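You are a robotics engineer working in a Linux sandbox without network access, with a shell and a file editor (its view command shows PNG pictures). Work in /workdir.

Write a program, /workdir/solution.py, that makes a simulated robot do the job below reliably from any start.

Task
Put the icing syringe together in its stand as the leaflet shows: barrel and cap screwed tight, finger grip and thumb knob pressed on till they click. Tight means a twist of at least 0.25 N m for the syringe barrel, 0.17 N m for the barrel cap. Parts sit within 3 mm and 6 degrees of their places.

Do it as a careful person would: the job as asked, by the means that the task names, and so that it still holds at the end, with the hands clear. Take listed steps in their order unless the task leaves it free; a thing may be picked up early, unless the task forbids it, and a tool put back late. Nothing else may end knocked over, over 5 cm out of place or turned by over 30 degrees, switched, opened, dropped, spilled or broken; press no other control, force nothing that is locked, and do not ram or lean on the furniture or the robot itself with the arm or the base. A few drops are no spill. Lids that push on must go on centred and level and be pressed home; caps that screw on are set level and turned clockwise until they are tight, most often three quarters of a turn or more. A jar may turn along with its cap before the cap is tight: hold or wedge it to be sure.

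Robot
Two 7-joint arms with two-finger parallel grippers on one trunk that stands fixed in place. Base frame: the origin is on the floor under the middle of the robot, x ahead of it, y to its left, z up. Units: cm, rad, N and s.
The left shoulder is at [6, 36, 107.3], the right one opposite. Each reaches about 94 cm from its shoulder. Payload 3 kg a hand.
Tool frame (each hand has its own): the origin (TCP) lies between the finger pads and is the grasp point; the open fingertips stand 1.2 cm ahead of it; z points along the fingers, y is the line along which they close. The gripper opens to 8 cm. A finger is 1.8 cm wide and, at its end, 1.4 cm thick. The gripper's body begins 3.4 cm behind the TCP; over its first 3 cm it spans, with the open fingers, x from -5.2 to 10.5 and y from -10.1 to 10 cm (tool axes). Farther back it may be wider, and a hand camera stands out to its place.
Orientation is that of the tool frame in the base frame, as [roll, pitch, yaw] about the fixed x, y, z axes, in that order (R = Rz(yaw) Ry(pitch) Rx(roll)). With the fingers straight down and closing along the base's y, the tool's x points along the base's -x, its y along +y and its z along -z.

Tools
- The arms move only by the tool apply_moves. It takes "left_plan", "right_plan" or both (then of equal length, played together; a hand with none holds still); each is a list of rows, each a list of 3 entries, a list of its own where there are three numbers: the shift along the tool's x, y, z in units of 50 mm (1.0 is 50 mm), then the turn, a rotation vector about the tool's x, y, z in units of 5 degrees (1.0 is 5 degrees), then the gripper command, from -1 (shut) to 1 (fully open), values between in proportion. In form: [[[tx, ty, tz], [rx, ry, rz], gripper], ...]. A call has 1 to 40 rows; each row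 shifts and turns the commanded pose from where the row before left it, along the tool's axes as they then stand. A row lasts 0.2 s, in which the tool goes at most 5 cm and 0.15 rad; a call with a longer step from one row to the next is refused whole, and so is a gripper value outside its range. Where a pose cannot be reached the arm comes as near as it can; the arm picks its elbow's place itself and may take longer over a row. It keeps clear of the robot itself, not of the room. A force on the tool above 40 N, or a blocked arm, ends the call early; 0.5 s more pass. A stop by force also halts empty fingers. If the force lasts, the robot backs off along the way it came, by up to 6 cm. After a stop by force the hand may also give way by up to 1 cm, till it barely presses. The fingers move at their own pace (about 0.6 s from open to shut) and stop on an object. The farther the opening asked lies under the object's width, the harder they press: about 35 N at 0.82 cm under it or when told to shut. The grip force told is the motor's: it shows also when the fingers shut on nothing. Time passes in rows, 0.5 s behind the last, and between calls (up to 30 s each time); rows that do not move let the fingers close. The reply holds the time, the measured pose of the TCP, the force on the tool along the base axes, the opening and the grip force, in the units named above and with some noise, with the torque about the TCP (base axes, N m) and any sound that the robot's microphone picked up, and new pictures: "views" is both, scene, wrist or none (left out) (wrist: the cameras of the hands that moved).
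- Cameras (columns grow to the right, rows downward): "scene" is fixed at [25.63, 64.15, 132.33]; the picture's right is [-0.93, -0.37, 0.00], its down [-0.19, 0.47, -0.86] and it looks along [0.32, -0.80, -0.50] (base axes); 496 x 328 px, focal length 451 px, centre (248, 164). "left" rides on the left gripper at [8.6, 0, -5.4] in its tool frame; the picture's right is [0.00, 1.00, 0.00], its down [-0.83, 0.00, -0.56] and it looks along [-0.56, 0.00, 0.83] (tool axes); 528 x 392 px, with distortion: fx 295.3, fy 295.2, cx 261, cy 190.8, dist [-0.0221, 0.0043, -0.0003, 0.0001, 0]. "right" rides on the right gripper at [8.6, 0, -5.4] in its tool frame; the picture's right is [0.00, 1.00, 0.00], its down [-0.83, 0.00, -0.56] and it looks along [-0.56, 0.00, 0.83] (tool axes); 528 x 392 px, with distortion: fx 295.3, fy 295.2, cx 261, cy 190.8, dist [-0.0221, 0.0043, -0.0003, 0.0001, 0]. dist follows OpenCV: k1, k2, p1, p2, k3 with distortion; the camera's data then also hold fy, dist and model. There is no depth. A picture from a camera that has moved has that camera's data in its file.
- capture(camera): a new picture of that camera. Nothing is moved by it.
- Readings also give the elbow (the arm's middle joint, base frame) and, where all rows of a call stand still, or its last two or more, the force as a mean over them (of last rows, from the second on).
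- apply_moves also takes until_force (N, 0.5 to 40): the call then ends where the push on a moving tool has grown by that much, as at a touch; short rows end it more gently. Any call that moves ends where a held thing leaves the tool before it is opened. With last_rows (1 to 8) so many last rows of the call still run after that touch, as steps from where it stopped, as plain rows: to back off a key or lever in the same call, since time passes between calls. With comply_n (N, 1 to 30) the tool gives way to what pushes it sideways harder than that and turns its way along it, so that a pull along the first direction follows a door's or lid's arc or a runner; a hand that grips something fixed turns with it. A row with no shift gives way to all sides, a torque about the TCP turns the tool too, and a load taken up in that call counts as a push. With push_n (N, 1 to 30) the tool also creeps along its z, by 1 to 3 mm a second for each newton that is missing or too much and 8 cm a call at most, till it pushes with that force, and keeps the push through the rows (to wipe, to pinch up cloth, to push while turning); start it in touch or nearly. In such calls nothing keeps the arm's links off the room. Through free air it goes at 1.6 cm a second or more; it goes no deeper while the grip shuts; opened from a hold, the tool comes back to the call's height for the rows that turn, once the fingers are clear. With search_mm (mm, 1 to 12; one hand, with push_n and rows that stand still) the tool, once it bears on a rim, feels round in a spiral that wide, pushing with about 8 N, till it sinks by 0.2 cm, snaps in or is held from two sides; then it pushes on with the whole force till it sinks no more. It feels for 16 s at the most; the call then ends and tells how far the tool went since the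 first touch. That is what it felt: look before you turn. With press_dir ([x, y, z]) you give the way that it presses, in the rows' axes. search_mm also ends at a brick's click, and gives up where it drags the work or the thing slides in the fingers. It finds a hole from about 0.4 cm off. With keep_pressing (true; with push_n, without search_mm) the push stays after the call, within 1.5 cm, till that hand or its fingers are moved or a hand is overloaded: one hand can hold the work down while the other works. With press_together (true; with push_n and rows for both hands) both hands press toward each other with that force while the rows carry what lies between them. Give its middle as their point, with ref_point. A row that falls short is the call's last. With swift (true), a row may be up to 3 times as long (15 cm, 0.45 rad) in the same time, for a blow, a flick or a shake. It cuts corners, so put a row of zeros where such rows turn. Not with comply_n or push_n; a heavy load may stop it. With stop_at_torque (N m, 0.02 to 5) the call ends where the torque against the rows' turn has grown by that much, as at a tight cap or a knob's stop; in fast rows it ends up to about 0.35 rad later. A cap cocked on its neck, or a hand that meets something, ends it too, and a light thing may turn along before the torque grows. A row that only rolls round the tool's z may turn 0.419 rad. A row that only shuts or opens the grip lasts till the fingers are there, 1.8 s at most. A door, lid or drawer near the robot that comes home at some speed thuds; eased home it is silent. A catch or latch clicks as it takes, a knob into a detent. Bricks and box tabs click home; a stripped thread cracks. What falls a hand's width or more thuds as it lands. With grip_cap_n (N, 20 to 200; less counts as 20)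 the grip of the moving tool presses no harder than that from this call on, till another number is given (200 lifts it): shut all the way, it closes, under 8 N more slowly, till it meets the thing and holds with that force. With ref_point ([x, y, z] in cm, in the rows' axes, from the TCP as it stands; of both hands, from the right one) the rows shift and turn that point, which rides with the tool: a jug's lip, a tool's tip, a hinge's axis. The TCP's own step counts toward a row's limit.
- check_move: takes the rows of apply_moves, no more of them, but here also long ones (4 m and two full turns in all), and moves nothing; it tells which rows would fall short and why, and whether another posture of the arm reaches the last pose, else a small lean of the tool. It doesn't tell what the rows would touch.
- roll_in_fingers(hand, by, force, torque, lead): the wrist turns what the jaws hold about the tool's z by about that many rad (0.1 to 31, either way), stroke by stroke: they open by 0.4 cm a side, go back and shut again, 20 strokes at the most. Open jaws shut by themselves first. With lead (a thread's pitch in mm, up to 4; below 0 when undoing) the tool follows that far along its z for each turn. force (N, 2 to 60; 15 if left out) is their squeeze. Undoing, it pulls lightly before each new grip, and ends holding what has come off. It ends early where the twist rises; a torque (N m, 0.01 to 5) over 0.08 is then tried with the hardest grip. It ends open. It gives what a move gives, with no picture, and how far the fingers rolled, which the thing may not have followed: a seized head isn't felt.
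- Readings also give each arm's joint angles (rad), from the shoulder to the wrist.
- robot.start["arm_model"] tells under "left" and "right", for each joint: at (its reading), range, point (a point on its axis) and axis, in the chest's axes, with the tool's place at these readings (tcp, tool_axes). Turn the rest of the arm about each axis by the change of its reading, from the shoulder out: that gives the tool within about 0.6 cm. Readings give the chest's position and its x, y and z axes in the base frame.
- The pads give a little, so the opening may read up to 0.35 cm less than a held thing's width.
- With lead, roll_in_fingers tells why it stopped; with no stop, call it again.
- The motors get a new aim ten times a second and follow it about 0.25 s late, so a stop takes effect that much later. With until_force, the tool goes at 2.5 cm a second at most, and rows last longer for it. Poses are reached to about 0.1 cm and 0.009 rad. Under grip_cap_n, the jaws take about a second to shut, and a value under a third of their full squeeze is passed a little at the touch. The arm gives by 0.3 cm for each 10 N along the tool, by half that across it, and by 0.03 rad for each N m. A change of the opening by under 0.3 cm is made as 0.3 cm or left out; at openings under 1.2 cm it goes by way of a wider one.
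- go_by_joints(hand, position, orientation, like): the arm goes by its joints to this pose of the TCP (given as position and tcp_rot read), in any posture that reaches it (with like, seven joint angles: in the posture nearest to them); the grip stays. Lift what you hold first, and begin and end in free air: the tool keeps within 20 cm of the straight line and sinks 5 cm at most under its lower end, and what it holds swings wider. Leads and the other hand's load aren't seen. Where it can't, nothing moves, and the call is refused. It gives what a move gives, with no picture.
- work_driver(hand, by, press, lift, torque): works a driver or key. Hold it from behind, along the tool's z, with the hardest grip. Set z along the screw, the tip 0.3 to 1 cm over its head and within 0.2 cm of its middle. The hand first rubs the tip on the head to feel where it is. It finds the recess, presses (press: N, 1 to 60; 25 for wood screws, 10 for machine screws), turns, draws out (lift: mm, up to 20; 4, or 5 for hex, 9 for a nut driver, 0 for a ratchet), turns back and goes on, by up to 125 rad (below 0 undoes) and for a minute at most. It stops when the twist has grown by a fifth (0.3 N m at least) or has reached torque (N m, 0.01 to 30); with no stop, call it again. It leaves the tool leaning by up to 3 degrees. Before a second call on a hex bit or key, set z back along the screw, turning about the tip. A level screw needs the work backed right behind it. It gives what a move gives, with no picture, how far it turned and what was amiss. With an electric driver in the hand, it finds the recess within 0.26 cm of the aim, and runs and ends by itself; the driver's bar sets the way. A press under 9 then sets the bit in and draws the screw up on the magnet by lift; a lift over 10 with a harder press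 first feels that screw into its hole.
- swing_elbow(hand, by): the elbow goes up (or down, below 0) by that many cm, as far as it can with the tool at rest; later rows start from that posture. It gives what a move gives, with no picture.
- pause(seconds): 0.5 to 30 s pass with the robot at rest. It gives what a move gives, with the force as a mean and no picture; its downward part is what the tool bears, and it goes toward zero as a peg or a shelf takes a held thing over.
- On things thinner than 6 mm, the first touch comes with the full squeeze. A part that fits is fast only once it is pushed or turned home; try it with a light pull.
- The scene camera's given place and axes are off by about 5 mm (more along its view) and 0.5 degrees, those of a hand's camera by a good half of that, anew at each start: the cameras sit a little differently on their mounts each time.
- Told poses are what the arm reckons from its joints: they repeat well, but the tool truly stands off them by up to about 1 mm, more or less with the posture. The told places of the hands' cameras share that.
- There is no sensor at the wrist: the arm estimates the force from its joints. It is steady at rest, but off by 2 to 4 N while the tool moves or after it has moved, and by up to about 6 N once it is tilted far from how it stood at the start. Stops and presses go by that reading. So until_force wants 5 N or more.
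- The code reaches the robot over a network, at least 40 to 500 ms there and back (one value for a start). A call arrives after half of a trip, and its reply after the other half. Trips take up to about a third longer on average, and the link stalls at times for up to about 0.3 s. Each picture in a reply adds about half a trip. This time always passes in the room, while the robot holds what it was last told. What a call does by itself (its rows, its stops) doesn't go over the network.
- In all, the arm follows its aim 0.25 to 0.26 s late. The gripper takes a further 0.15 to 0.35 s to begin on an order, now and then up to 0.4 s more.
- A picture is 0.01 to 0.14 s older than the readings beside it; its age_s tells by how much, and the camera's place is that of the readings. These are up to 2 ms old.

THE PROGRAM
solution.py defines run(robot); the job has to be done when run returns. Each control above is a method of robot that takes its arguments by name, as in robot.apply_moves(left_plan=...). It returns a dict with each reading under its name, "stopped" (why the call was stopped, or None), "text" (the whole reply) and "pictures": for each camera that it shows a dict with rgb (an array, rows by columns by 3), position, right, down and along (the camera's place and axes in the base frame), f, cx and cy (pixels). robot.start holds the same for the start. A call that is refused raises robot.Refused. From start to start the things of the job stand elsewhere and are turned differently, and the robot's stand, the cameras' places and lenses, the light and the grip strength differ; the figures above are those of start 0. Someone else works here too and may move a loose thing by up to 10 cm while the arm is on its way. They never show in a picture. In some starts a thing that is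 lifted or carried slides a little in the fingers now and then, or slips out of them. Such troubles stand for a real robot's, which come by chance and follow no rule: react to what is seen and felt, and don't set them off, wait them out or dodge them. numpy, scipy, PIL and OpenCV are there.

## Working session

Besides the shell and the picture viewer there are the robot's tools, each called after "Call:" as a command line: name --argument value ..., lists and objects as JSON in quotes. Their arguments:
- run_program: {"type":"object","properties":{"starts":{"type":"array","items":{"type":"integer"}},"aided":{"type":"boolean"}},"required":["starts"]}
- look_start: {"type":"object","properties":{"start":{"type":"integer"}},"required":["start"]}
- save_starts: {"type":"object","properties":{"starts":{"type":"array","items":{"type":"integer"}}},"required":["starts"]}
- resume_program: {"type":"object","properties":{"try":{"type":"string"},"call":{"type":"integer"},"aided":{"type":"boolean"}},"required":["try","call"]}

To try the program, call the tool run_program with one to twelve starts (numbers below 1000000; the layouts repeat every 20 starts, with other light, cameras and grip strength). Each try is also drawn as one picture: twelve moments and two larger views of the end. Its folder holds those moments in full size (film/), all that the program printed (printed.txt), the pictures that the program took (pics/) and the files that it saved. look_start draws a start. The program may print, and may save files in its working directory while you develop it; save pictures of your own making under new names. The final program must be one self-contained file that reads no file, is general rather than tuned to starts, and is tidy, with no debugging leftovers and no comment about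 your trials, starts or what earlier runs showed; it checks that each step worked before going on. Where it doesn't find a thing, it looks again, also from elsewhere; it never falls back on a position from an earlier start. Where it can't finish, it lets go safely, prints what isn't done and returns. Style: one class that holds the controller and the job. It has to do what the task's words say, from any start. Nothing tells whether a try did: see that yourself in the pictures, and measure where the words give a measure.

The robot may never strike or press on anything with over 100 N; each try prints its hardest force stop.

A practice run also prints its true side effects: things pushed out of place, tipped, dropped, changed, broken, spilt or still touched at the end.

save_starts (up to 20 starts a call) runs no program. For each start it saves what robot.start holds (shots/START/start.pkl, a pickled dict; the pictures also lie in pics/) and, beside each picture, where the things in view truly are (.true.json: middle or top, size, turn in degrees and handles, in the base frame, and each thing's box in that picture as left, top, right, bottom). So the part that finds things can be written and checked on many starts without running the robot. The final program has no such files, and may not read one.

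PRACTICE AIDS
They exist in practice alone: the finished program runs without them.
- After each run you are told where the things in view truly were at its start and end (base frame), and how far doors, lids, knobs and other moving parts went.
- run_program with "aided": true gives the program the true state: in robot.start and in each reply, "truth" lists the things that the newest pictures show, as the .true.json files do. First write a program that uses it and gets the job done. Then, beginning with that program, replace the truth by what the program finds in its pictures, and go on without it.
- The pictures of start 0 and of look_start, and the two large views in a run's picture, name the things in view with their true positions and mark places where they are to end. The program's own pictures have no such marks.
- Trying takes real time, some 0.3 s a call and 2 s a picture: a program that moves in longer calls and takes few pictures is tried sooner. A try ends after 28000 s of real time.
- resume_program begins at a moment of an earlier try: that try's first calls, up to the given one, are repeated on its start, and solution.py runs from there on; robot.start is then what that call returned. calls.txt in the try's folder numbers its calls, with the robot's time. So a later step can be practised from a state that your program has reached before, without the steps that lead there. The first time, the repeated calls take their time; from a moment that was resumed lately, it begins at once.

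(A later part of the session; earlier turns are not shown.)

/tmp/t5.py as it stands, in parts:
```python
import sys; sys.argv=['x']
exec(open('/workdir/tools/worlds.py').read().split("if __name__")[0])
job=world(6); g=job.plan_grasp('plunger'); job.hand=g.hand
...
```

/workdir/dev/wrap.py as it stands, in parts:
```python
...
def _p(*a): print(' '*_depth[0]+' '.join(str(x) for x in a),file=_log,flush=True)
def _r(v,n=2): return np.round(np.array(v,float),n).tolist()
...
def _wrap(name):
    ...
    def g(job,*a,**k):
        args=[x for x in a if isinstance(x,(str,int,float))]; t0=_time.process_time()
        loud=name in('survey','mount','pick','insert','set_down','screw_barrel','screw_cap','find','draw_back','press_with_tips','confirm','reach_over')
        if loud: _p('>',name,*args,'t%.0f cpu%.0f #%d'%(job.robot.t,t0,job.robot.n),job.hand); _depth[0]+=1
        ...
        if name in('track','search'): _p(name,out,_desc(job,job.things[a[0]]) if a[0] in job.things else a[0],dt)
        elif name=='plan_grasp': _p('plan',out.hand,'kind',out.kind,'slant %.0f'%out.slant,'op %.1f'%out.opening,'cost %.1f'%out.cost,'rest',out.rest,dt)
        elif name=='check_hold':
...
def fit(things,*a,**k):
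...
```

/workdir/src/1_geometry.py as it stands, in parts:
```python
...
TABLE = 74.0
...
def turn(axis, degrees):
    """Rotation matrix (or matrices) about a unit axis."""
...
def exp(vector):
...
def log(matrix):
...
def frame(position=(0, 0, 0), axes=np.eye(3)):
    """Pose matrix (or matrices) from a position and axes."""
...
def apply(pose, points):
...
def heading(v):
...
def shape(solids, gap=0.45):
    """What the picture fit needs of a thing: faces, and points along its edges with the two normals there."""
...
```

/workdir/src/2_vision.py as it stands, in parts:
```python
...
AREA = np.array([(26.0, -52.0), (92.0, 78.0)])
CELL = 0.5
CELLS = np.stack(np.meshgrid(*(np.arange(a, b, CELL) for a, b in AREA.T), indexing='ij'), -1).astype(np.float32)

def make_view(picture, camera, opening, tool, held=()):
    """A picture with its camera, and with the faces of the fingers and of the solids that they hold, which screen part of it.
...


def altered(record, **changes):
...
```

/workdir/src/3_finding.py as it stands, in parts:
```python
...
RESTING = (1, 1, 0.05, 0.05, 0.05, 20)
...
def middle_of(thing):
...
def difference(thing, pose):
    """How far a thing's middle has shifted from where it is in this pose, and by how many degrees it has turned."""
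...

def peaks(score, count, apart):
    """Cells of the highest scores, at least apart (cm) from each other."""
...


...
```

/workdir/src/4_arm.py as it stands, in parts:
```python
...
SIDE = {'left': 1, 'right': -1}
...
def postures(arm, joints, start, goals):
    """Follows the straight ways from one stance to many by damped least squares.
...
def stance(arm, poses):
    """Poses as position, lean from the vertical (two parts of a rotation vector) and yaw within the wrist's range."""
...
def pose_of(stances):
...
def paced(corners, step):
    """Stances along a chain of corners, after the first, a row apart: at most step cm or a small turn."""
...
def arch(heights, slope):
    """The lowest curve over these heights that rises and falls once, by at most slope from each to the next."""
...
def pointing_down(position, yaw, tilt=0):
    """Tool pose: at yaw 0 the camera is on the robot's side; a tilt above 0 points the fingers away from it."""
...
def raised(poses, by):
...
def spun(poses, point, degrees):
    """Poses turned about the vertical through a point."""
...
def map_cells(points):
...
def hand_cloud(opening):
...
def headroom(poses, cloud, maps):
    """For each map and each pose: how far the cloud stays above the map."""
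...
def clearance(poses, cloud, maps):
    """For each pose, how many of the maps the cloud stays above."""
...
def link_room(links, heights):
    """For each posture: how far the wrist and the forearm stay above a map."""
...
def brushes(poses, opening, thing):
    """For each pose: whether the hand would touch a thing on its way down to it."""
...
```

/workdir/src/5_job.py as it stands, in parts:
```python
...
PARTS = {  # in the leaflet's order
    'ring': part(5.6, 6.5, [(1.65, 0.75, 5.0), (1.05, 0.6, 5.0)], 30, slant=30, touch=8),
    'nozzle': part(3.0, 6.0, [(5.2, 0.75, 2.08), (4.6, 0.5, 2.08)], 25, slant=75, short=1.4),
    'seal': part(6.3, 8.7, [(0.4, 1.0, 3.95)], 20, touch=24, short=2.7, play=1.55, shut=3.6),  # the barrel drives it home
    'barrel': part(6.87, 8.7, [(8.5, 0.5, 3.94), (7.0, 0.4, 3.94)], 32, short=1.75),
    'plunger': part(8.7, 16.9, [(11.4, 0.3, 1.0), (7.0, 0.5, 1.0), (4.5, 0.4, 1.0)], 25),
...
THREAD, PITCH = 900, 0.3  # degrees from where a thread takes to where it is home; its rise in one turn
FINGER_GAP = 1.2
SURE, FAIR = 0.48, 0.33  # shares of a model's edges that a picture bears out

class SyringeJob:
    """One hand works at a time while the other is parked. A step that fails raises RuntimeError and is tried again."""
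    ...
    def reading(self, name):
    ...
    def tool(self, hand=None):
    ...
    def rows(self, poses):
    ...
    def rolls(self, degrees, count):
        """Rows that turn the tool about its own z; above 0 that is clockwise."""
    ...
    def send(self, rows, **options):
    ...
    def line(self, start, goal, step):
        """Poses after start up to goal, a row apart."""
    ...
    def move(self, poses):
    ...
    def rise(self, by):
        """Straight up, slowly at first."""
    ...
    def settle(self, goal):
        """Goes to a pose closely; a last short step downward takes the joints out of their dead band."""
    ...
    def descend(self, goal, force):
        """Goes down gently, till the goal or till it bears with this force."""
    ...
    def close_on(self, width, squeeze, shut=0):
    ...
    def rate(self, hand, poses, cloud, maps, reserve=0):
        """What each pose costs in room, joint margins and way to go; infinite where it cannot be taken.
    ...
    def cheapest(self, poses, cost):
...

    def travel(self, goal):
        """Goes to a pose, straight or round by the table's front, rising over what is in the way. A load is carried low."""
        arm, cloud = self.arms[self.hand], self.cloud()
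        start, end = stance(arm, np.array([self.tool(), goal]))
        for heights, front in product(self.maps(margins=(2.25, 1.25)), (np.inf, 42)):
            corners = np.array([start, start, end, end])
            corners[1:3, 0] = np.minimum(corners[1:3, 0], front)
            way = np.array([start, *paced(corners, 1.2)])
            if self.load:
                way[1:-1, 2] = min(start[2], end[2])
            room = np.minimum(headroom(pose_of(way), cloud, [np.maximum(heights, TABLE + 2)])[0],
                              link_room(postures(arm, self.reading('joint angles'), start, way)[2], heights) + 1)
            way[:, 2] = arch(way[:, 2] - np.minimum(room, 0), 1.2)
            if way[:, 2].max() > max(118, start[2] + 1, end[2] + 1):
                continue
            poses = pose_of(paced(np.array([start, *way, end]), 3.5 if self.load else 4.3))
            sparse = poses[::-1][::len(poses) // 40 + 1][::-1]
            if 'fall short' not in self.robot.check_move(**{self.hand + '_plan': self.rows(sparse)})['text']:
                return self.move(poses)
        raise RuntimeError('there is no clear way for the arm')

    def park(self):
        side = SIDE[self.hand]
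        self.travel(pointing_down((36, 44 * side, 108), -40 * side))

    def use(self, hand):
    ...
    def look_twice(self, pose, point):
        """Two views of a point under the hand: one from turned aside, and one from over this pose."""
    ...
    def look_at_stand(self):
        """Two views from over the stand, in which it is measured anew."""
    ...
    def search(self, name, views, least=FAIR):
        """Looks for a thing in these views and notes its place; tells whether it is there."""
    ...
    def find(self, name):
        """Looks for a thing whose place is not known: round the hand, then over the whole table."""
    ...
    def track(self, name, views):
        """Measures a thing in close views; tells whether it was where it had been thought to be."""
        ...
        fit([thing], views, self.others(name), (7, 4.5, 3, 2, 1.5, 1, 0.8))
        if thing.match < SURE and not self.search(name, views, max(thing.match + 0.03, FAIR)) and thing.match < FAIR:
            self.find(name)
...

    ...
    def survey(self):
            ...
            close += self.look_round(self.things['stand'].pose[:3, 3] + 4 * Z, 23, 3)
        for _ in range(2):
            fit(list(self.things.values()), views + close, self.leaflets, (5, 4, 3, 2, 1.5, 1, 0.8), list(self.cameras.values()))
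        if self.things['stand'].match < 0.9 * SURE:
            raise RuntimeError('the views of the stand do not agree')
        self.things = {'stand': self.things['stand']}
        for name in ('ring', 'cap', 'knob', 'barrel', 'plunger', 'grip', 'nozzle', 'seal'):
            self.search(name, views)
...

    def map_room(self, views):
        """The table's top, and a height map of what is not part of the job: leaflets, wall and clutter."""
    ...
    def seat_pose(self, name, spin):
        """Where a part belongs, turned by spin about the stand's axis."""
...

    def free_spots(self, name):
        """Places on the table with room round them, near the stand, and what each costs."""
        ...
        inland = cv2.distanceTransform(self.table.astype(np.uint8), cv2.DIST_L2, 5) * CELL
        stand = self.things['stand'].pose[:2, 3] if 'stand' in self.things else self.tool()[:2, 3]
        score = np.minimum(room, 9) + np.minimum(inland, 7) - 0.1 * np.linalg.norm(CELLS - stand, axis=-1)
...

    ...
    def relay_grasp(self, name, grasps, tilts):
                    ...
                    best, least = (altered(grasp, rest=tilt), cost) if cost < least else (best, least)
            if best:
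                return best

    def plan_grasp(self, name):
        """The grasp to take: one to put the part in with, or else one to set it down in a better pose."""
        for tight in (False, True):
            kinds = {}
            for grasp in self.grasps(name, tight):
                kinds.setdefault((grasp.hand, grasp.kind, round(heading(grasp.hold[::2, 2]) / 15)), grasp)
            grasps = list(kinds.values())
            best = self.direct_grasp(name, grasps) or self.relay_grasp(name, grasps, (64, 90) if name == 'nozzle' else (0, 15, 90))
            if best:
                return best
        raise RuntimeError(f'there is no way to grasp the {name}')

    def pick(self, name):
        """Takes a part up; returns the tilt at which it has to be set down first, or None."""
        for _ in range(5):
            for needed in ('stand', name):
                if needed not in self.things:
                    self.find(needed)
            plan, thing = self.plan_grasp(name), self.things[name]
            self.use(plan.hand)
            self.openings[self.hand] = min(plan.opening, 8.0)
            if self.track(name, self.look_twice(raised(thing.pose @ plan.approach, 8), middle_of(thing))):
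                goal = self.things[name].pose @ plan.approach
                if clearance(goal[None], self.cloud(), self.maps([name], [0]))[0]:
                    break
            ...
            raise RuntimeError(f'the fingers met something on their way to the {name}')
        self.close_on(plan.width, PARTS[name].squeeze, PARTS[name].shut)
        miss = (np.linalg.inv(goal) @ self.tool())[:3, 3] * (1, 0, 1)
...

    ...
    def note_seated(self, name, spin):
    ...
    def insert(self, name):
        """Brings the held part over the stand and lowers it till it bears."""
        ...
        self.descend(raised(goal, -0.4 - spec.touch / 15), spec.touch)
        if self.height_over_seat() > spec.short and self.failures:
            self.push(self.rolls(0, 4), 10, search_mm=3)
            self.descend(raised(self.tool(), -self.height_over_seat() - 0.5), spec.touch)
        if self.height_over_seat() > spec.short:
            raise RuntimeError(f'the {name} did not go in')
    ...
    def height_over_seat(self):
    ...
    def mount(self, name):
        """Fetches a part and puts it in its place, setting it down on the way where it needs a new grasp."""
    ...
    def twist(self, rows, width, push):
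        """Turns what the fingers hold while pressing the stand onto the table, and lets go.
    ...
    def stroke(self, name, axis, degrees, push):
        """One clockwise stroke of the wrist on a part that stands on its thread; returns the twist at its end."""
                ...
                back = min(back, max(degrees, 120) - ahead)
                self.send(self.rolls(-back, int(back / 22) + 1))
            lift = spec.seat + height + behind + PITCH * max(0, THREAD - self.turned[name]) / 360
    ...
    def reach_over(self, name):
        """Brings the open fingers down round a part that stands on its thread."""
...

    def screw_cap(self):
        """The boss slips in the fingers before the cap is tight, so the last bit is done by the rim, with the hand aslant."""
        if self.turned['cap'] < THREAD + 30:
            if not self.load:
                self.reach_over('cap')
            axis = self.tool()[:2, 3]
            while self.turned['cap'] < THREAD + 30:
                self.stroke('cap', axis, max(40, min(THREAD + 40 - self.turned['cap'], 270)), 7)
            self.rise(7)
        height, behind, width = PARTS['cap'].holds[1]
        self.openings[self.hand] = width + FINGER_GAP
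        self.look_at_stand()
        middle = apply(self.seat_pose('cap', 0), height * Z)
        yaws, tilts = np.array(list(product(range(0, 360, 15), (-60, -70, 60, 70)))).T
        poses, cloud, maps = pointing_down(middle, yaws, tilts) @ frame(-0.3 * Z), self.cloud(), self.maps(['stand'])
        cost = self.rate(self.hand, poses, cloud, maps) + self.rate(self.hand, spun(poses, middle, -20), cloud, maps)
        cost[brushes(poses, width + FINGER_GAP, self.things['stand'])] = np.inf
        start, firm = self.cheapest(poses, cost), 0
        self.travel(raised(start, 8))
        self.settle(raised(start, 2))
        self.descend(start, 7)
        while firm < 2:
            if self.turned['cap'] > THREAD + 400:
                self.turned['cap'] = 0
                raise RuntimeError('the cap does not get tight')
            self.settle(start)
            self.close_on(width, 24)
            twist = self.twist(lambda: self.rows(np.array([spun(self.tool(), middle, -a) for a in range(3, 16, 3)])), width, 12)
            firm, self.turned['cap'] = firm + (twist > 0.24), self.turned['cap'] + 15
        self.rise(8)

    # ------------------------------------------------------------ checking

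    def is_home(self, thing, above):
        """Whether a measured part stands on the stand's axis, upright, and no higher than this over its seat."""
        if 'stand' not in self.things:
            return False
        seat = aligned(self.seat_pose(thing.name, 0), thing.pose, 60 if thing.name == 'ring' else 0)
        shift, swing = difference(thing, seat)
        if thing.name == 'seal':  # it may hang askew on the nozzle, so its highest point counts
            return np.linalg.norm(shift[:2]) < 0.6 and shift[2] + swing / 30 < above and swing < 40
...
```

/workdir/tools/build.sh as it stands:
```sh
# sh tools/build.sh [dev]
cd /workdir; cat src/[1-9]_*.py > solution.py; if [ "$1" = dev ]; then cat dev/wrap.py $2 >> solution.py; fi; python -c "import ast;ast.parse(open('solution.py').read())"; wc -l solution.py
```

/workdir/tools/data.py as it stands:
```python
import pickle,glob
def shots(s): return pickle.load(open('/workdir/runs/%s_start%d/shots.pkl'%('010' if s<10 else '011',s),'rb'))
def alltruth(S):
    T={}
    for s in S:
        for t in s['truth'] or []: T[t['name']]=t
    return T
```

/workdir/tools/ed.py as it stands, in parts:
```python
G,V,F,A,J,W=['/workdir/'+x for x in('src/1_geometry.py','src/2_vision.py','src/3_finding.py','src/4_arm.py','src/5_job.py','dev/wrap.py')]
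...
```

```bash
cd /workdir; cp -r src old/src_023; cat > /tmp/e1.py <<'EOF'
import sys; sys.path.insert(0,'/workdir/tools')
from ed import *
# 1 calibration
sub(F,'''def peaks(score, count, apart):''','''def pinned(thing):
    """A thing that stands on one of its ends, set exactly on the table and held there in a fit."""
    axis = thing.pose[:3, 2]
    axes = exp(np.cross(axis, np.sign(axis[2]) * Z)) @ thing.pose[:3, :3]
    pose = frame((*thing.pose[:2, 3], TABLE - (thing.shape.skin @ axes[2]).min()), axes)
    return altered(thing, pose=pose, slack=(1, 1, 0.001, 0.001, 0.001, 20))


def peaks(score, count, apart):''')
sub(J,'''        for _ in range(2):
            fit(list(self.things.values()), views + close, self.leaflets, (5, 4, 3, 2, 1.5, 1, 0.8), list(self.cameras.values()))
        if self.things['stand'].match < 0.9 * SURE:
            raise RuntimeError('the views of the stand do not agree')
        self.things = {'stand': self.things['stand']}
''','''        marks = {name: pinned(thing) for name, thing in self.things.items() if abs(thing.pose[2, 2]) > 0.99}
        for _ in range(2):
            fit(list(marks.values()), views + close, self.leaflets, (5, 4, 3, 2, 1.5, 1, 0.8), list(self.cameras.values()))
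        if marks['stand'].match < 0.9 * SURE:
            raise RuntimeError('the views of the stand do not agree')
        self.things = {'stand': altered(marks['stand'], slack=RESTING)}
''')
sub(J,'''        shift, swing = difference(thing, seat)
        if thing.name == 'seal':''','''        shift, swing = difference(thing, raised(seat, self.things['stand'].pose[2, 3] - TABLE))
        if thing.name == 'seal':''')
# 2 seal
sub(J,"[(0.4, 1.0, 3.95)]","[(0.33, 1.0, 3.95)]")
# 3 search at once
sub(J,"if self.height_over_seat() > spec.short and self.failures:","if self.height_over_seat() > spec.short:")
# 4 travel
between(J,"    def travel(self, goal):","    def park(self):",'''    def travel(self, goal):
        """Goes to a pose, straight or round by the table's front, rising over what is in the way. A load is carried low."""
        arm, cloud, maps = self.arms[self.hand], self.cloud(), np.maximum(self.maps(), TABLE + 2)
        start, end = stance(arm, np.array([self.tool(), goal]))
        for count, front in product((4, 3, 1), (np.inf, 42)):
            corners = np.array([start, start, end, end])
            corners[1:3, 0] = np.minimum(corners[1:3, 0], front)
            way = np.array([start, *paced(corners, 1.2)])
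            if self.load:
                way[1:-1, 2] = min(start[2], end[2])
            links = postures(arm, self.reading('joint angles'), start, way)[2]
            room = np.minimum(headroom(pose_of(way), cloud, maps[:count]), [link_room(links, heights) + 1 for heights in maps[:count]])
            from_end = np.minimum(np.arange(len(way)), np.arange(len(way))[::-1])
            room[(room < -8) & (from_end <= np.arange(count)[:, None])] = 0  # near its ends the way may run close beside tall things
            way[:, 2] = arch(way[:, 2] - np.minimum(room.min(0), 0), 1.2)
            if way[:, 2].max() > max(118, start[2] + 1, end[2] + 1):
                continue
            poses = pose_of(paced(np.array([start, *way, end]), 3.5 if self.load else 4.3))
            sparse = poses[::-1][::len(poses) // 40 + 1][::-1]
            if 'fall short' not in self.robot.check_move(**{self.hand + '_plan': self.rows(sparse)})['text']:
                return self.move(poses)
        raise RuntimeError('there is no clear way for the arm')

''')
# 5 stroke
sub(J,"self.send(self.rolls(-back, int(back / 22) + 1))","self.send(self.rows(raised(self.tool(), 1)[None]) + self.rolls(-back, int(back / 22) + 1))")
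# 6 rim
between(J,"    def screw_cap(self):","    # ------------------------------------------------------------ checking",'''    def screw_cap(self):
        """The boss slips in the fingers before the cap is tight, so the last bit is done by the rim."""
        if self.turned['cap'] < THREAD + 30:
            if not self.load:
                self.reach_over('cap')
            axis = self.tool()[:2, 3]
            while self.turned['cap'] < THREAD + 30:
                self.stroke('cap', axis, max(40, min(THREAD + 40 - self.turned['cap'], 270)), 7)
            self.rise(7)
        if not self.tighten_cap():
            self.turned['cap'] = THREAD - 360
            raise RuntimeError('the cap does not get tight')

    def tighten_cap(self):
        """Short strokes on the cap's rim, with the hand aslant to clear the rod.
        The cap is tight when it bears the twist twice, or when it drags the pressed stand round with it."""
        height, _, width = PARTS['cap'].holds[1]
        self.openings[self.hand] = width + FINGER_GAP
        self.look_at_stand()
        before, middle = self.things['stand'].pose, apply(self.seat_pose('cap', 0), height * Z)
        yaws, tilts = np.array(list(product(range(0, 360, 15), (-60, -70, 60, 70)))).T
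        poses, cloud, maps = pointing_down(middle, yaws, tilts) @ frame(-0.3 * Z), self.cloud(), self.maps(['stand'])
        cost = self.rate(self.hand, poses, cloud, maps) + self.rate(self.hand, spun(poses, middle, -15), cloud, maps)
        cost[brushes(poses, width + FINGER_GAP, self.things['stand'])] = np.inf
        start, firm = self.cheapest(poses, cost), []
        self.travel(raised(start, 8))
        self.settle(raised(start, 2))
        self.descend(start, 7)
        while sum(firm) < 2 and len(firm) < 4:
            self.settle(start)
            self.close_on(width, 32)
            firm.append(self.twist(lambda: self.rows(spun(self.tool(), middle, np.array([-3, -6, -9]))), width, 11) > 0.24)
        self.rise(8)
        if sum(firm) == 2:
            return True
        self.look_at_stand()
        return difference(self.things['stand'], before)[1] > 3

''')
# 7 track
sub(J,"max(thing.match + 0.03, FAIR)","max(thing.match + 0.08, FAIR)")
sub(W,"'screw_cap','find'","'screw_cap','tighten_cap','find'")
EOF
python /tmp/e1.py; sh tools/build.sh dev; cat /tmp/t5.py; cat /tmp/r2.sh; cat tools/worlds.py
```

```text
1546 solution.py
import sys; sys.argv=['x']
exec(open('/workdir/tools/worlds.py').read().split("if __name__")[0])
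job=world(6); g=job.plan_grasp('plunger'); job.hand=g.hand
for n in ('ring','nozzle','seal','barrel'): job.things.pop(n); job.note_seated(n,0)
p=raised(job.things['plunger'].pose@g.approach,3); a=job.arms[g.hand]
job.now[g.hand+'_joint angles']=postures(a,job.reading('joint angles'),stance(a,job.tool()),stance(a,p)[None])[0][0]
job.now[g.hand+'_position']=p[:3,3]; job.now[g.hand+'_tcp_rot']=Rotation.from_matrix(p[:3,:3]).as_euler('xyz')
job.load=Record(name='plunger',width=1,hold=g.hold); del job.things['plunger']
job.robot.check_move=lambda **k:{'text':''}
job.move=lambda poses: print(np.round(stance(a,poses),1))
print(np.round(stance(a,p),1)); t=time.time()
job.travel(raised(job.seat_pose('plunger',0),10.7)@np.linalg.inv(g.hold)); print(time.time()-t)
job.load=None; job.park()
export OMP_NUM_THREADS=1 OPENBLAS_NUM_THREADS=1; python $1 0 1 2 3 4 5 6 7 8 9 > /tmp/a.txt 2>&1 & python $1 10 11 12 13 14 15 16 17 18 19 > /tmp/b.txt 2>&1; wait; cat /tmp/a.txt /tmp/b.txt
import sys,time,pickle,glob; sys.path[:0]=['/workdir/tools']
exec(''.join(open(f).read() for f in sorted(glob.glob('/workdir/src/[1-9]_*.py'))))
from data import *
def views_of(S,cams):
    out=[]
    for s in S:
        h=s['cam']; rd=s['rd']; out.append(make_view(s['pic'],cams[h],rd[h+'_opening'],frame(rd[h+'_position'],Rotation.from_euler('xyz',rd[h+'_tcp_rot']).as_matrix())))
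    return out
def world(s,fresh=False):
    st=pickle.load(open('/workdir/shots/%d/start.pkl'%s,'rb')); job=SyringeJob(Record(start=st)); f='/tmp/world%d.pkl'%s
    job.now=dict(st)
    for h,a in job.arms.items():
        q=np.array([st[h+'_joint angles']]); g=pointing_down((36,44*a.side,108),-40*a.side); s0,s1=stance(a,job.tool(h)),stance(a,g)
        q=postures(a,q[0],s0,s1[None])[0]
        job.now[h+'_joint angles']=q[0].tolist(); job.now[h+'_position']=g[:3,3].tolist(); job.now[h+'_tcp_rot']=Rotation.from_matrix(g[:3,:3]).as_euler('xyz').tolist()
    import os
    if os.path.exists(f) and not fresh:
        th,lf,job.table,job.backdrop=pickle.load(open(f,'rb')); job.things={n:make_thing(n,p) for n,p in th.items()}; job.leaflets=[make_thing('leaflet',p) for p in lf]; return job
    S=shots(s); A=views_of(S,job.cameras); job.cameras['right'].wood=wood_chroma(A[2:5]); job.cameras['left'].wood=wood_chroma(A[8:11]); V=A[2:5]+A[8:11]
    job.map_room(V)
    for n in('stand','ring','cap','knob'): job.search(n,V,0.2)
    fit(list(job.things.values()),A[2:],job.leaflets,(5,4,3,2,1.5,1,.8),list(job.cameras.values()))
    job.things={'stand':job.things['stand']}
    for n in ('ring', 'cap', 'knob', 'barrel', 'plunger', 'grip', 'nozzle', 'seal'): job.search(n,V)
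    if s==0: job.things['plunger']=make_thing('plunger',frame((*alltruth(S)['syringe plunger']['centre'][:2],74)))
    job.map_room(V)
    pickle.dump(({n:t.pose for n,t in job.things.items()},[t.pose for t in job.leaflets],job.table,job.backdrop),open(f,'wb')); return job
if __name__=='__main__':
  for s in map(int,sys.argv[1:]):
    job=world(s); o=''; t0=time.time()
    for n in PARTS:
        try:
            g=job.plan_grasp(n); o+='%s %s%d/%d%s %.1f%s  '%(n[:4],g.hand[0],g.kind,g.slant,'' if abs(g.opening-g.width-1.2)<.01 else 'T',g.cost,'' if g.rest is None else ' R%d'%g.rest)
        except (RuntimeError,KeyError) as e: o+=n+' FAIL %r  '%e
        job.things.pop(n,None); job.note_seated(n,0)
    print(s,'%.0fs'%(time.time()-t0),o,flush=True)
```

```bash
cd /workdir; cat > /tmp/c1.py <<'EOF'
exec(open('/workdir/tools/replay.py').read())
NAME={'stand':'syringe stand','ring':'nozzle ring','nozzle':'star nozzle','seal':'silicone seal','barrel':'syringe barrel','plunger':'syringe plunger','cap':'barrel cap','grip':'finger grip','knob':'thumb knob'}
for run in sys.argv[1:]:
    V=load(run); st=pickle.load(open('/workdir/shots/0/start.pkl','rb')); job=SyringeJob(Record(start=st))
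    cams={v.hand:v.camera for v in V[1:9]}; old={h:c.mount for h,c in cams.items()}
    for c in cams.values(): c.mount=np.eye(4)
    for v in V[1:]: v.pose=v.told
    views,close=V[1:9],V[9:15]; job.cameras=cams
    job.map_room(views)
    for n in ('stand','ring','cap','knob'): job.search(n,views,0.2)
    marks={n:pinned(t) for n,t in job.things.items() if abs(t.pose[2,2])>.99}
    for _ in range(2): fit(list(marks.values()),views+close,job.leaflets,(5,4,3,2,1.5,1,.8),list(cams.values()))
    tr={}
    for v in views+close: tr.update(v.truth)
    print(run,[(n,np.round(middle_of(t)-tr[NAME[n]]['centre'],2).tolist(),round(t.match,2)) for n,t in marks.items()])
    for h,c in cams.items(): print('  ',h,np.round(c.mount[:3,3],2),np.round(np.degrees(log(c.mount[:3,:3])),2),'old',np.round(old[h][:3,3],2),np.round(np.degrees(log(old[h][:3,:3])),2))
    for v in V[1:]: v.pose=v.told@v.camera.mount
    # free fits in the later close views
    job.things={'stand':altered(marks['stand'],slack=RESTING)}
    for n in ('ring','stand'):
      for k in (15,17):
        t=altered(marks[n],slack=RESTING); fit([t],V[k:k+2],(),(3,2,1.5,1,.8))
        if t.shown>.6 and t.match>.4: print('   free',n,k,V[k].hand,np.round(middle_of(t)-tr[NAME[n]]['centre'],2),round(t.match,2))
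EOF
export OMP_NUM_THREADS=1; (python /tmp/c1.py 023_start109 023_start102 023_start0 > /tmp/a.txt 2>&1 & python /tmp/c1.py 023_start107 023_start6 023_start114 > /tmp/b.txt 2>&1; wait); cat /tmp/a.txt /tmp/b.txt
```

```text
023_start109 [('stand', [0.07, 0.07, 0.05], np.float64(0.53)), ('ring', [0.04, 0.07, -0.05], np.float64(0.59)), ('cap', [0.07, 0.12, -0.03], np.float64(0.57)), ('knob', [0.0, 0.07, 0.0], np.float64(0.66))]
   left [-0.25  0.24  0.05] [0.11 0.39 0.35] old [-0.26  0.42 -0.32] [0.27 0.4  0.34]
   right [-0.17  0.13 -0.28] [0.01 0.28 0.17] old [-0.16  0.32 -0.62] [0.16 0.26 0.19]
   free ring 15 left [ 0.03  0.02 -0.03] 0.62
   free stand 17 left [0.04 0.   0.06] 0.45
023_start102 [('stand', [-0.01, 0.01, 0.05], np.float64(0.61)), ('ring', [0.0, -0.02, -0.05], np.float64(0.69)), ('cap', [0.09, 0.01, -0.02], np.float64(0.78)), ('knob', [0.1, -0.01, 0.0], np.float64(0.8))]
   left [-0.01  0.3   0.17] [0.21 0.04 0.16] old [-0.01  0.37 -0.06] [0.24 0.07 0.17]
   right [-0.05 -0.5  -0.09] [0.11 0.29 0.08] old [-0.06 -0.38 -0.29] [0.19 0.3  0.07]
   free ring 15 left [-0.02  0.01  0.  ] 0.63
   free stand 17 left [-0.03  0.01  0.06] 0.44
023_start0 [('stand', [0.04, -0.03, 0.05], np.float64(0.59)), ('ring', [0.03, -0.08, -0.05], np.float64(0.65)), ('cap', [-0.02, -0.02, -0.03], np.float64(0.66)), ('knob', [-0.03, -0.07, 0.0], np.float64(0.68))]
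   left [ 0.27  0.15 -0.45] [ 0.16  0.09 -0.22] old [ 0.27  0.14 -0.42] [ 0.15  0.09 -0.23]
   right [ 0.01  0.06 -0.42] [-0.6   0.39  0.28] old [ 0.02  0.06 -0.39] [-0.61  0.38  0.27]
   free ring 15 left [ 0.04 -0.06 -0.02] 0.65
   free stand 15 left [ 0.09 -0.11  0.02] 0.6
   free stand 17 left [ 0.03 -0.04  0.08] 0.45
023_start107 [('stand', [-0.04, -0.11, 0.05], np.float64(0.61)), ('ring', [-0.06, -0.12, -0.05], np.float64(0.64)), ('cap', [-0.14, -0.05, -0.03], np.float64(0.69)), ('knob', [-0.08, -0.13, 0.0], np.float64(0.75))]
   left [-0.04  0.08 -0.11] [0.06 0.36 0.08] old [-0.04  0.08 -0.13] [0.07 0.36 0.09]
   right [-0.35  0.04 -0.08] [ 0.46 -0.01  0.07] old [-0.34  0.05 -0.11] [ 0.47 -0.01  0.06]
   free ring 15 right [-0.04 -0.16 -0.01] 0.66
   free stand 17 right [ 0.  -0.1  0.1] 0.45
023_start6 [('stand', [-0.03, 0.05, 0.05], np.float64(0.65)), ('ring', [-0.1, 0.06, -0.05], np.float64(0.67)), ('cap', [-0.02, 0.11, -0.03], np.float64(0.68)), ('knob', [0.0, 0.07, -0.0], np.float64(0.73))]
   left [0.22 0.07 1.03] [-0.04 -0.05 -0.12] old [0.23 0.1  0.95] [-0.01 -0.05 -0.13]
   right [ 0.04 -0.09 -0.6 ] [ 0.   -0.07 -0.13] old [ 0.03 -0.04 -0.68] [ 0.05 -0.07 -0.14]
   free ring 15 left [-0.04  0.03 -0.11] 0.6
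   free stand 15 left [ 0.1   0.   -0.06] 0.63
   free stand 17 left [-0.02  0.01  0.03] 0.43
023_start114 [('stand', [0.04, -0.06, 0.05], np.float64(0.55)), ('ring', [0.12, -0.01, -0.05], np.float64(0.61)), ('cap', [0.06, -0.0, -0.03], np.float64(0.65)), ('knob', [0.08, -0.06, 0.0], np.float64(0.69))]
   left [ 0.17 -0.06 -0.33] [-0.16 -0.13 -0.09] old [ 0.14 -0.22 -0.01] [-0.31 -0.07 -0.11]
   right [ 0.04  0.06 -0.68] [-0.41  0.18  0.58] old [ 0.06 -0.13 -0.37] [-0.54  0.13  0.57]
   free ring 15 left [ 0.14  0.05 -0.04] 0.62
   free ring 17 left [ 0.13  0.05 -0.04] 0.62
```

```bash
cd /workdir; sh /tmp/r2.sh tools/worlds.py; ls shots/15 shots/15/pics; ls runs | grep start15
```

```text
0 4s ring l0/0 0.6  nozz r0/0 0.0  seal l0/0 3.3  barr r1/75 0.6 R15  plun r0/0 0.4  cap r0/0 0.0  grip r0/0 0.1  knob r0/0 0.0  
1 3s ring r0/0 0.4  nozz r0/0 0.7  seal l0/0 3.3  barr r0/60 0.3 R0  plun r0/0 0.0  cap r0/0 0.0  grip r0/0 0.5  knob r0/0 4.4  
2 4s ring r0/0 0.6  nozz l0/51T 3.6  seal l0/0 3.3  barr r1/90 2.2 R0  plun r0/0 0.6  cap l0/0 0.3  grip r0/0 1.3  knob r0/0 0.0  
3 3s ring r0/0 0.8  nozz r0/0 0.1  seal l0/0 3.3  barr l1/75 1.1 R0  plun l0/0 0.8  cap r0/0 0.2  grip r0/0 1.1  knob r0/0 3.0  
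4 4s ring l0/0 0.4  nozz r0/0 0.0  seal l0/0 3.3  barr l1/75 3.6 R15  plun r0/0 0.0  cap r0/0 0.4  grip r0/0 0.1  knob r0/0 0.0  
5 3s ring r0/0 0.4  nozz r0/30 0.8  seal r0/0 3.1  barr r1/75 1.3 R15  plun r0/0 0.0  cap r0/15 1.5 R0  grip r0/0 0.2  knob r0/0 0.1  
6 3s ring r0/0 0.2  nozz r0/0 0.8  seal l0/0 3.3  barr r0/90 0.3 R0  plun l0/0 1.2  cap l0/0 0.4  grip r0/0 0.6  knob r0/0 1.3  
7 4s ring r0/0 0.9  nozz l0/76T 5.3 R64  seal l0/0 3.4  barr l0/75 0.9 R0  plun r0/0 0.0  cap l0/0 0.4  grip r0/0 1.4  knob r0/0 0.4  
8 3s ring r0/0 0.3  nozz l0/0 0.4  seal r0/0 3.1  barr l0/90 3.1 R0  plun l0/0 0.9  cap l0/0 0.6  grip r0/0 0.2  knob l0/0 1.2  
9 4s ring r0/0 0.3  nozz r0/50T 5.2  seal l0/0 1.6  barr l0/75 0.5 R0  plun l0/0 1.2  cap r0/0 1.4  grip r0/0 0.5  knob r0/0 0.0  
10 3s ring l0/0 0.8  nozz r0/0 0.6  seal l0/0 3.3  barr r0/90 0.1 R0  plun r0/0 0.0  cap l0/0 0.3  grip l0/0 1.9  knob r0/0 0.3  
11 3s ring r0/0 0.4  nozz l0/0 0.6  seal l0/0 3.3  barr r0/90 0.9 R0  plun r0/0 0.0  cap r0/0 0.0  grip r0/0 0.5  knob r0/0 0.0  
12 3s ring r0/0 0.7  nozz r0/0 0.1  seal l0/0 3.3  barr r1/75 0.3 R0  plun r0/0 0.0  cap r0/0 0.0  grip r0/0 1.5  knob r0/0 0.6  
13 3s ring r0/0 0.5  nozz r0/0 0.6  seal r0/0 3.2  barr r0/75 0.8 R0  plun r0/0 0.3  cap l0/0 1.1  grip r0/0 0.9  knob r0/0 0.2  
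14 5s ring l0/0T 4.1  nozz r0/0 1.0  seal l0/0 3.3  barr l1/75 0.9 R0  plun r0/0 0.0  cap r0/0 0.0  grip r0/0 0.6  knob r0/0 0.0  
15 3s ring r0/0 3.3  nozz r0/0 0.5  seal r0/0 3.1  barrel FAIL RuntimeError('there is no way to grasp the barrel')  plun l0/0 1.1  cap l0/0 1.0  grip l0/0 3.6  knob r0/0 0.4  
16 3s ring l0/15 0.7  nozz r0/0 0.2  seal l0/0 3.3  barr l1/90 0.6 R0  plun r0/0 0.3  cap l0/0 0.4  grip l0/0 0.6  knob r0/0 0.0  
17 3s ring l0/15 1.7  nozz r0/0 0.9  seal l0/0 3.3  barr r0/60 1.3 R0  plun r0/0 0.0  cap r0/0 0.0  grip r0/0 0.2  knob l0/0 0.4  
18 3s ring l0/0 0.9  nozz r0/0 0.1  seal r0/0 3.1  barr r0/75 0.2 R0  plun r0/0 0.1  cap r0/0 0.1  grip r0/0 0.2  knob r0/0 0.0  
19 3s ring l0/0 1.7  nozz r0/0 0.0  seal r0/0 3.3  barr r1/90 0.8 R0  plun l0/0 0.3  cap r0/0 0.0  grip r0/0 0.9  knob r0/0 0.3  
shots/15:
pics
start.pkl

shots/15/pics:
000_left.json
000_left.png
000_left.true.json
000_right.json
000_right.png
000_right.true.json
000_scene.json
000_scene.png
000_scene.true.json
002_start15
011_start15
```

```bash
cd /workdir; cat > /tmp/c2.py <<'EOF'
import sys; sys.argv=['x']
exec(open('/workdir/tools/worlds.py').read().split("if __name__")[0])
job=world(15)
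for n,t in job.things.items(): print(n,np.round(middle_of(t),2),np.round(t.pose[:3,2],2),round(heading(t.pose[:3,0])))
for l in job.leaflets: print(np.round(l.pose[:3,3],2),heading(l.pose[:3,0]))
h=job.maps(margins=[0])[0]; im=np.clip((h-74)*25,0,255).astype(np.uint8)[60:280,200:440]
cv2.imwrite('/tmp/h.png',cv2.resize(im[::-1,::-1],None,fx=3,fy=3,interpolation=cv2.INTER_NEAREST))
a=cv2.imread('/workdir/shots/15/pics/000_scene.png'); b=cv2.imread('/workdir/shots/15/pics/000_left.png'); c=cv2.imread('/tmp/h.png')
o=np.zeros((730,1260,3),np.uint8); o[:328,:496]=a; o[330:722,:528]=b; o[:660,540:]=c; cv2.imwrite('/tmp/o.png',o)
EOF
python /tmp/c2.py; ls runs/011_start15/pics | head -30
```

```text
stand [48.97 -8.04 77.16] [-0.  0.  1.] 90
ring [ 53.59 -18.78  74.9 ] [0. 0. 1.] 54
cap [ 35.96 -23.07  75.27] [0. 0. 1.] -3
knob [36.44  8.1  74.85] [-0. -0.  1.] 3
barrel [54.33  8.93 75.88] [-0.07  1.   -0.  ] 4
plunger [ 43.78 -26.07  80.73] [ 0. -0.  1.] -3
grip [ 35.36 -12.54  75.26] [0. 0. 1.] 87
nozzle [37.66 18.64 76.8 ] [0. 0. 1.] 7
seal [46.89 11.9  78.31] [ 0. -0.  1.] 0
holder [47.03  8.33 75.74] [ 0.01 -0.    1.  ] -88
[66.72 -7.67 74.02] -90.07621690122174
[66.62 47.52 74.  ] -89.61526141239683
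000_left.json
000_left.png
000_right.json
000_right.png
000_scene.json
000_scene.png
004_right.json
004_right.png
006_right.json
006_right.png
008_right.json
008_right.png
011_right.json
011_right.png
013_right.json
013_right.png
016_right.json
016_right.png
021_left.json
021_left.png
023_left.json
023_left.png
025_left.json
025_left.png
028_left.json
028_left.png
030_left.json
030_left.png
033_left.json
033_left.png
```

View /tmp/o.png

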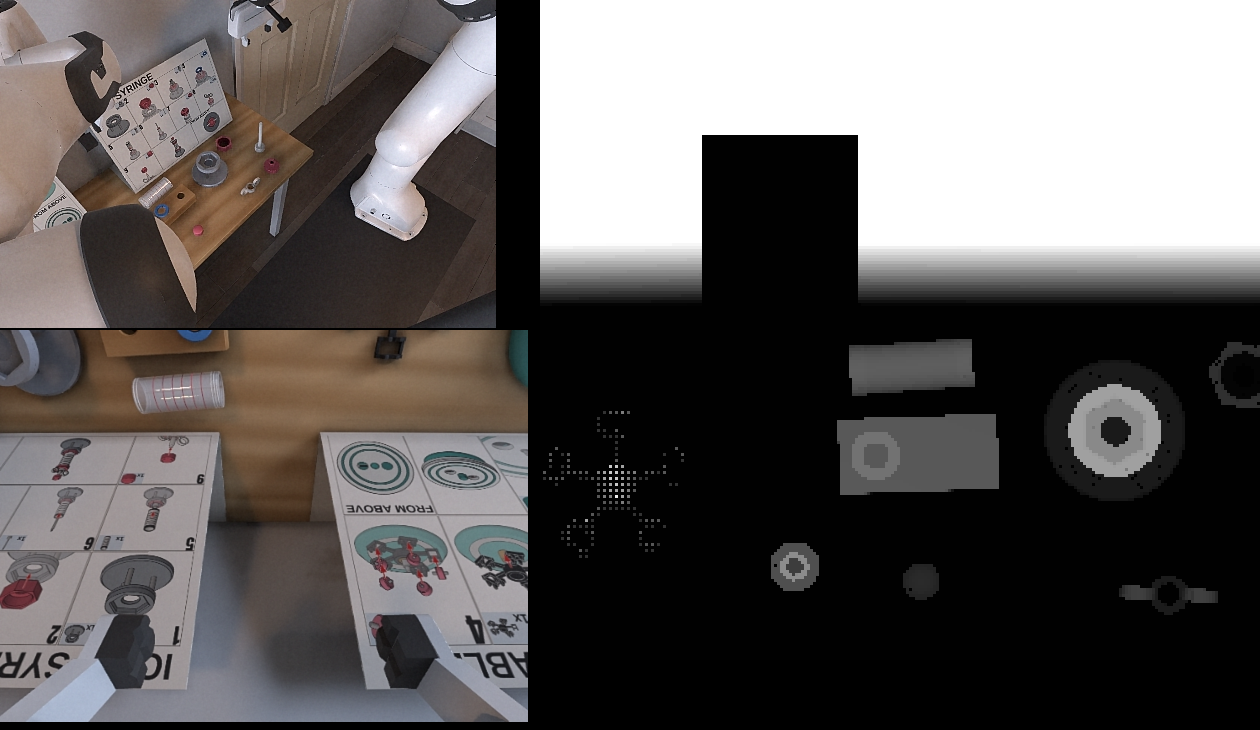

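```bash
cd /workdir; cat > /tmp/e2.py <<'EOF'
import sys; sys.path.insert(0,'/workdir/tools')
from ed import *
between(J,"    def free_spots(self, name):","        stand = self.things['stand'].pose[:2, 3] if",'''    def open_room(self, name):
        """For each cell: how far it lies from things other than this one, and how far from the table's edge."""
        taken = self.maps([name], [0.25])[0][map_cells(CELLS)] > TABLE + 0.2
        return [cv2.distanceTransform(free.astype(np.uint8), cv2.DIST_L2, 5) * CELL for free in (~taken, self.table)]

    def free_spots(self, name):
        """Places on the table with room round them, near the stand, and what each costs."""
        room, inland = self.open_room(name)
''')
sub(J,'''            if best:
                return best
        raise RuntimeError(f'there is no way to grasp the {name}')
''','''            if best:
                return best

    def plan_shove(self, name):
        """The best way to push a part into the open with the back of the shut fingers; one that lies goes along its axis."""
        thing, maps, cloud, plans = self.things[name], self.maps([name]), hand_cloud(0), []
        points, middle, (room, inland) = apply(thing.pose, thing.shape.skin), middle_of(thing), self.open_room(name)
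        sides, tilts = np.array(list(product((90, -90), range(-30, 31, 10)))).T
        for bearing in heading(thing.pose[:3, 2]) + np.arange(0, 360, 20 if abs(thing.pose[2, 2]) > 0.9 else 180):
            ahead = turn(Z, bearing)[:, 0]
            ends = tuple(((points + SHOVE * ahead)[:, :2] - AREA[0]).T.__truediv__(CELL).astype(int))
            lane = frame(np.arange(1, SHOVE + 1)[:, None] * ahead + 0.2 * Z)
            if inland[ends].min() < 1.5 or not clearance(lane, points, maps[:1]).all():
                continue
            behind = middle + ahead * (((points - middle) @ ahead).min() - 3)
            behind[2] = TABLE + 1.2 + min(0.4 * np.ptp(points[:, 2]), 1.5)
            poses, shift = pointing_down(behind, bearing + sides, tilts), (SHOVE + 1) * ahead
            for hand in SIDE:
                cost = sum(self.rate(hand, frame(share * shift) @ poses, cloud, maps) for share in (0, 0.5, 1)) / 3 + abs(tilts) / 30
                cost[brushes(poses, 0, thing)] = np.inf
                plans.append(Record(hand=hand, approach=np.linalg.inv(thing.pose) @ poses[cost.argmin()], shift=shift, opening=0,
                                    cost=cost.min() - 2 * np.minimum(room[ends], 6).mean()))
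        best = min(plans, key=lambda plan: plan.cost, default=None)
        if not best or best.cost == np.inf:
            raise RuntimeError(f'there is no way to get at the {name}')
        return best
''')
sub(J,"tuple(((points + SHOVE * ahead)[:, :2] - AREA[0]).T.__truediv__(CELL).astype(int))","table_cells(points + SHOVE * ahead)")
sub(V,'''def make_view(''','''def table_cells(points):
    return tuple(((points[:, :2] - AREA[0]) / CELL).astype(int).clip(0, np.array(CELLS.shape[:2]) - 1).T)


def make_view(''')
between(J,"    def pick(self, name):","        self.close_on(plan.width,",'''    def reach_for(self, name):
        """Brings the fingers down round a part, or behind one that has to be pushed first. Returns the plan and its goal."""
        for _ in range(5):
            for needed in ('stand', name):
                if needed not in self.things:
                    self.find(needed)
            plan, thing = self.plan_grasp(name) or self.plan_shove(name), self.things[name]
            self.use(plan.hand)
            self.openings[self.hand] = min(plan.opening, 8.0)
            if self.track(name, self.look_twice(raised(thing.pose @ plan.approach, 8), middle_of(thing))):
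                goal = self.things[name].pose @ plan.approach
                if clearance(goal[None], self.cloud(), self.maps([name], [0]))[0]:
                    break
        else:
            raise RuntimeError(f'the {name} is not where it seemed to be')
        self.settle(raised(goal, 2.5 if plan.opening else 6))
        self.descend(goal, 7)
        if np.linalg.norm((self.tool() - goal)[:3, 3]) > 0.3:
            raise RuntimeError(f'the fingers met something on their way to the {name}')
        return plan, goal

    def pick(self, name):
        """Takes a part up; returns the tilt at which it has to be set down first, or None."""
        plan, goal = self.reach_for(name)
        if not plan.opening:
            self.descend(frame(plan.shift) @ goal, 10)
            self.things[name].pose = frame((self.tool() - goal)[:3, 3] * (0.9, 0.9, 0)) @ self.things[name].pose
            self.send(self.rows(self.line(self.tool(), frame(-0.15 * plan.shift) @ self.tool(), 1)))
            self.rise(7)
            plan, goal = self.reach_for(name)
            if not plan.opening:
                raise RuntimeError(f'the {name} is still in a tight spot')
''')
sub(J,"FINGER_GAP = 1.2\n","FINGER_GAP, SHOVE = 1.2, 6\n")
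sub(W,"elif name=='plan_grasp':","elif name=='plan_shove': _p('shove',out.hand,_r(out.shift),'cost %.1f'%out.cost,dt)\n        elif name=='plan_grasp' and out:")
EOF
python /tmp/e2.py; cat > /tmp/c3.py <<'EOF'
import sys; sys.argv=['x']
exec(open('/workdir/tools/worlds.py').read().split("if __name__")[0])
job=world(15)
for n in ('ring','nozzle','seal'): job.things.pop(n); job.note_seated(n,0)
t=time.time(); print(job.plan_grasp('barrel'),time.time()-t); t=time.time()
p=job.plan_shove('barrel'); print(p.hand,p.shift,p.cost,np.round(job.things['barrel'].pose@p.approach,2),time.time()-t)
job.things['barrel'].pose=frame(p.shift*.9)@job.things['barrel'].pose
g=job.plan_grasp('barrel'); print(g.hand,g.kind,g.slant,g.cost,g.rest,g.opening)
for s,n in ((14,'ring'),(3,'knob'),(15,'grip'),(15,'ring'),(4,'barrel')):
    job=world(s); t=time.time()
    try: p=job.plan_shove(n); print(s,n,np.round(middle_of(job.things[n]),1),p.hand,np.round(p.shift,1),p.cost,time.time()-t)
    except RuntimeError as e: print(s,n,e)
EOF
python /tmp/c3.py
```

```text
None 0.9447982311248779
right [-0.4770588  6.983725   0.       ] -6.38285145322082 [[-9.800e-01 -7.000e-02 -1.700e-01  5.487e+01]
 [-7.000e-02  1.000e+00 -1.000e-02  9.500e-01]
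 [ 1.700e-01  0.000e+00 -9.800e-01  7.670e+01]
 [ 0.000e+00  0.000e+00  0.000e+00  1.000e+00]] 0.20120978355407715
left 0 75.0 0.9291287829655417 0 5.14
14 ring there is no way to get at the ring
3 knob there is no way to get at the knob
15 grip [ 35.4 -12.5  75.3] left [1.8 6.8 0. ] -10.384581636973676 0.6787805557250977
15 ring there is no way to get at the ring
4 barrel [64.5 -4.3 76.1] left [-1.8 -6.8  0. ] -7.135743716234083 0.11785221099853516
```

```bash
cd /workdir; cat > /tmp/e3.py <<'EOF'
import sys; sys.path.insert(0,'/workdir/tools')
from ed import *
sub(J,"product((90, -90), range(-30, 31, 10))","product(range(0, 360, 90), range(-30, 31, 10))")
sub(J,'''            behind = middle + ahead * (((points - middle) @ ahead).min() - 3)
            behind[2] =''','''            behind = middle + ahead * (((points - middle) @ ahead).min() - np.where(sides % 180, 3, 2))[:, None]
            behind[:, 2] =''')
sub(J,"with the back of the shut fingers","with the shut fingers")
EOF
python /tmp/e3.py; python /tmp/c3.py; sh tools/build.sh dev
```

```text
None 0.9423925876617432
right [-0.4770588  6.983725   0.       ] -6.38285145322082 [[-9.800e-01 -7.000e-02 -1.700e-01  5.487e+01]
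 [-7.000e-02  1.000e+00 -1.000e-02  9.500e-01]
 [ 1.700e-01  0.000e+00 -9.800e-01  7.670e+01]
 [ 0.000e+00  0.000e+00  0.000e+00  1.000e+00]] 0.24625277519226074
left 0 75.0 0.9291287829655417 0 5.14
14 ring there is no way to get at the ring
3 knob there is no way to get at the knob
15 grip [ 35.4 -12.5  75.3] left [1.8 6.8 0. ] -10.491145880878035 0.8877589702606201
15 ring there is no way to get at the ring
4 barrel [64.5 -4.3 76.1] left [-1.8 -6.8  0. ] -7.135743716234083 0.13256168365478516
1590 solution.py
```

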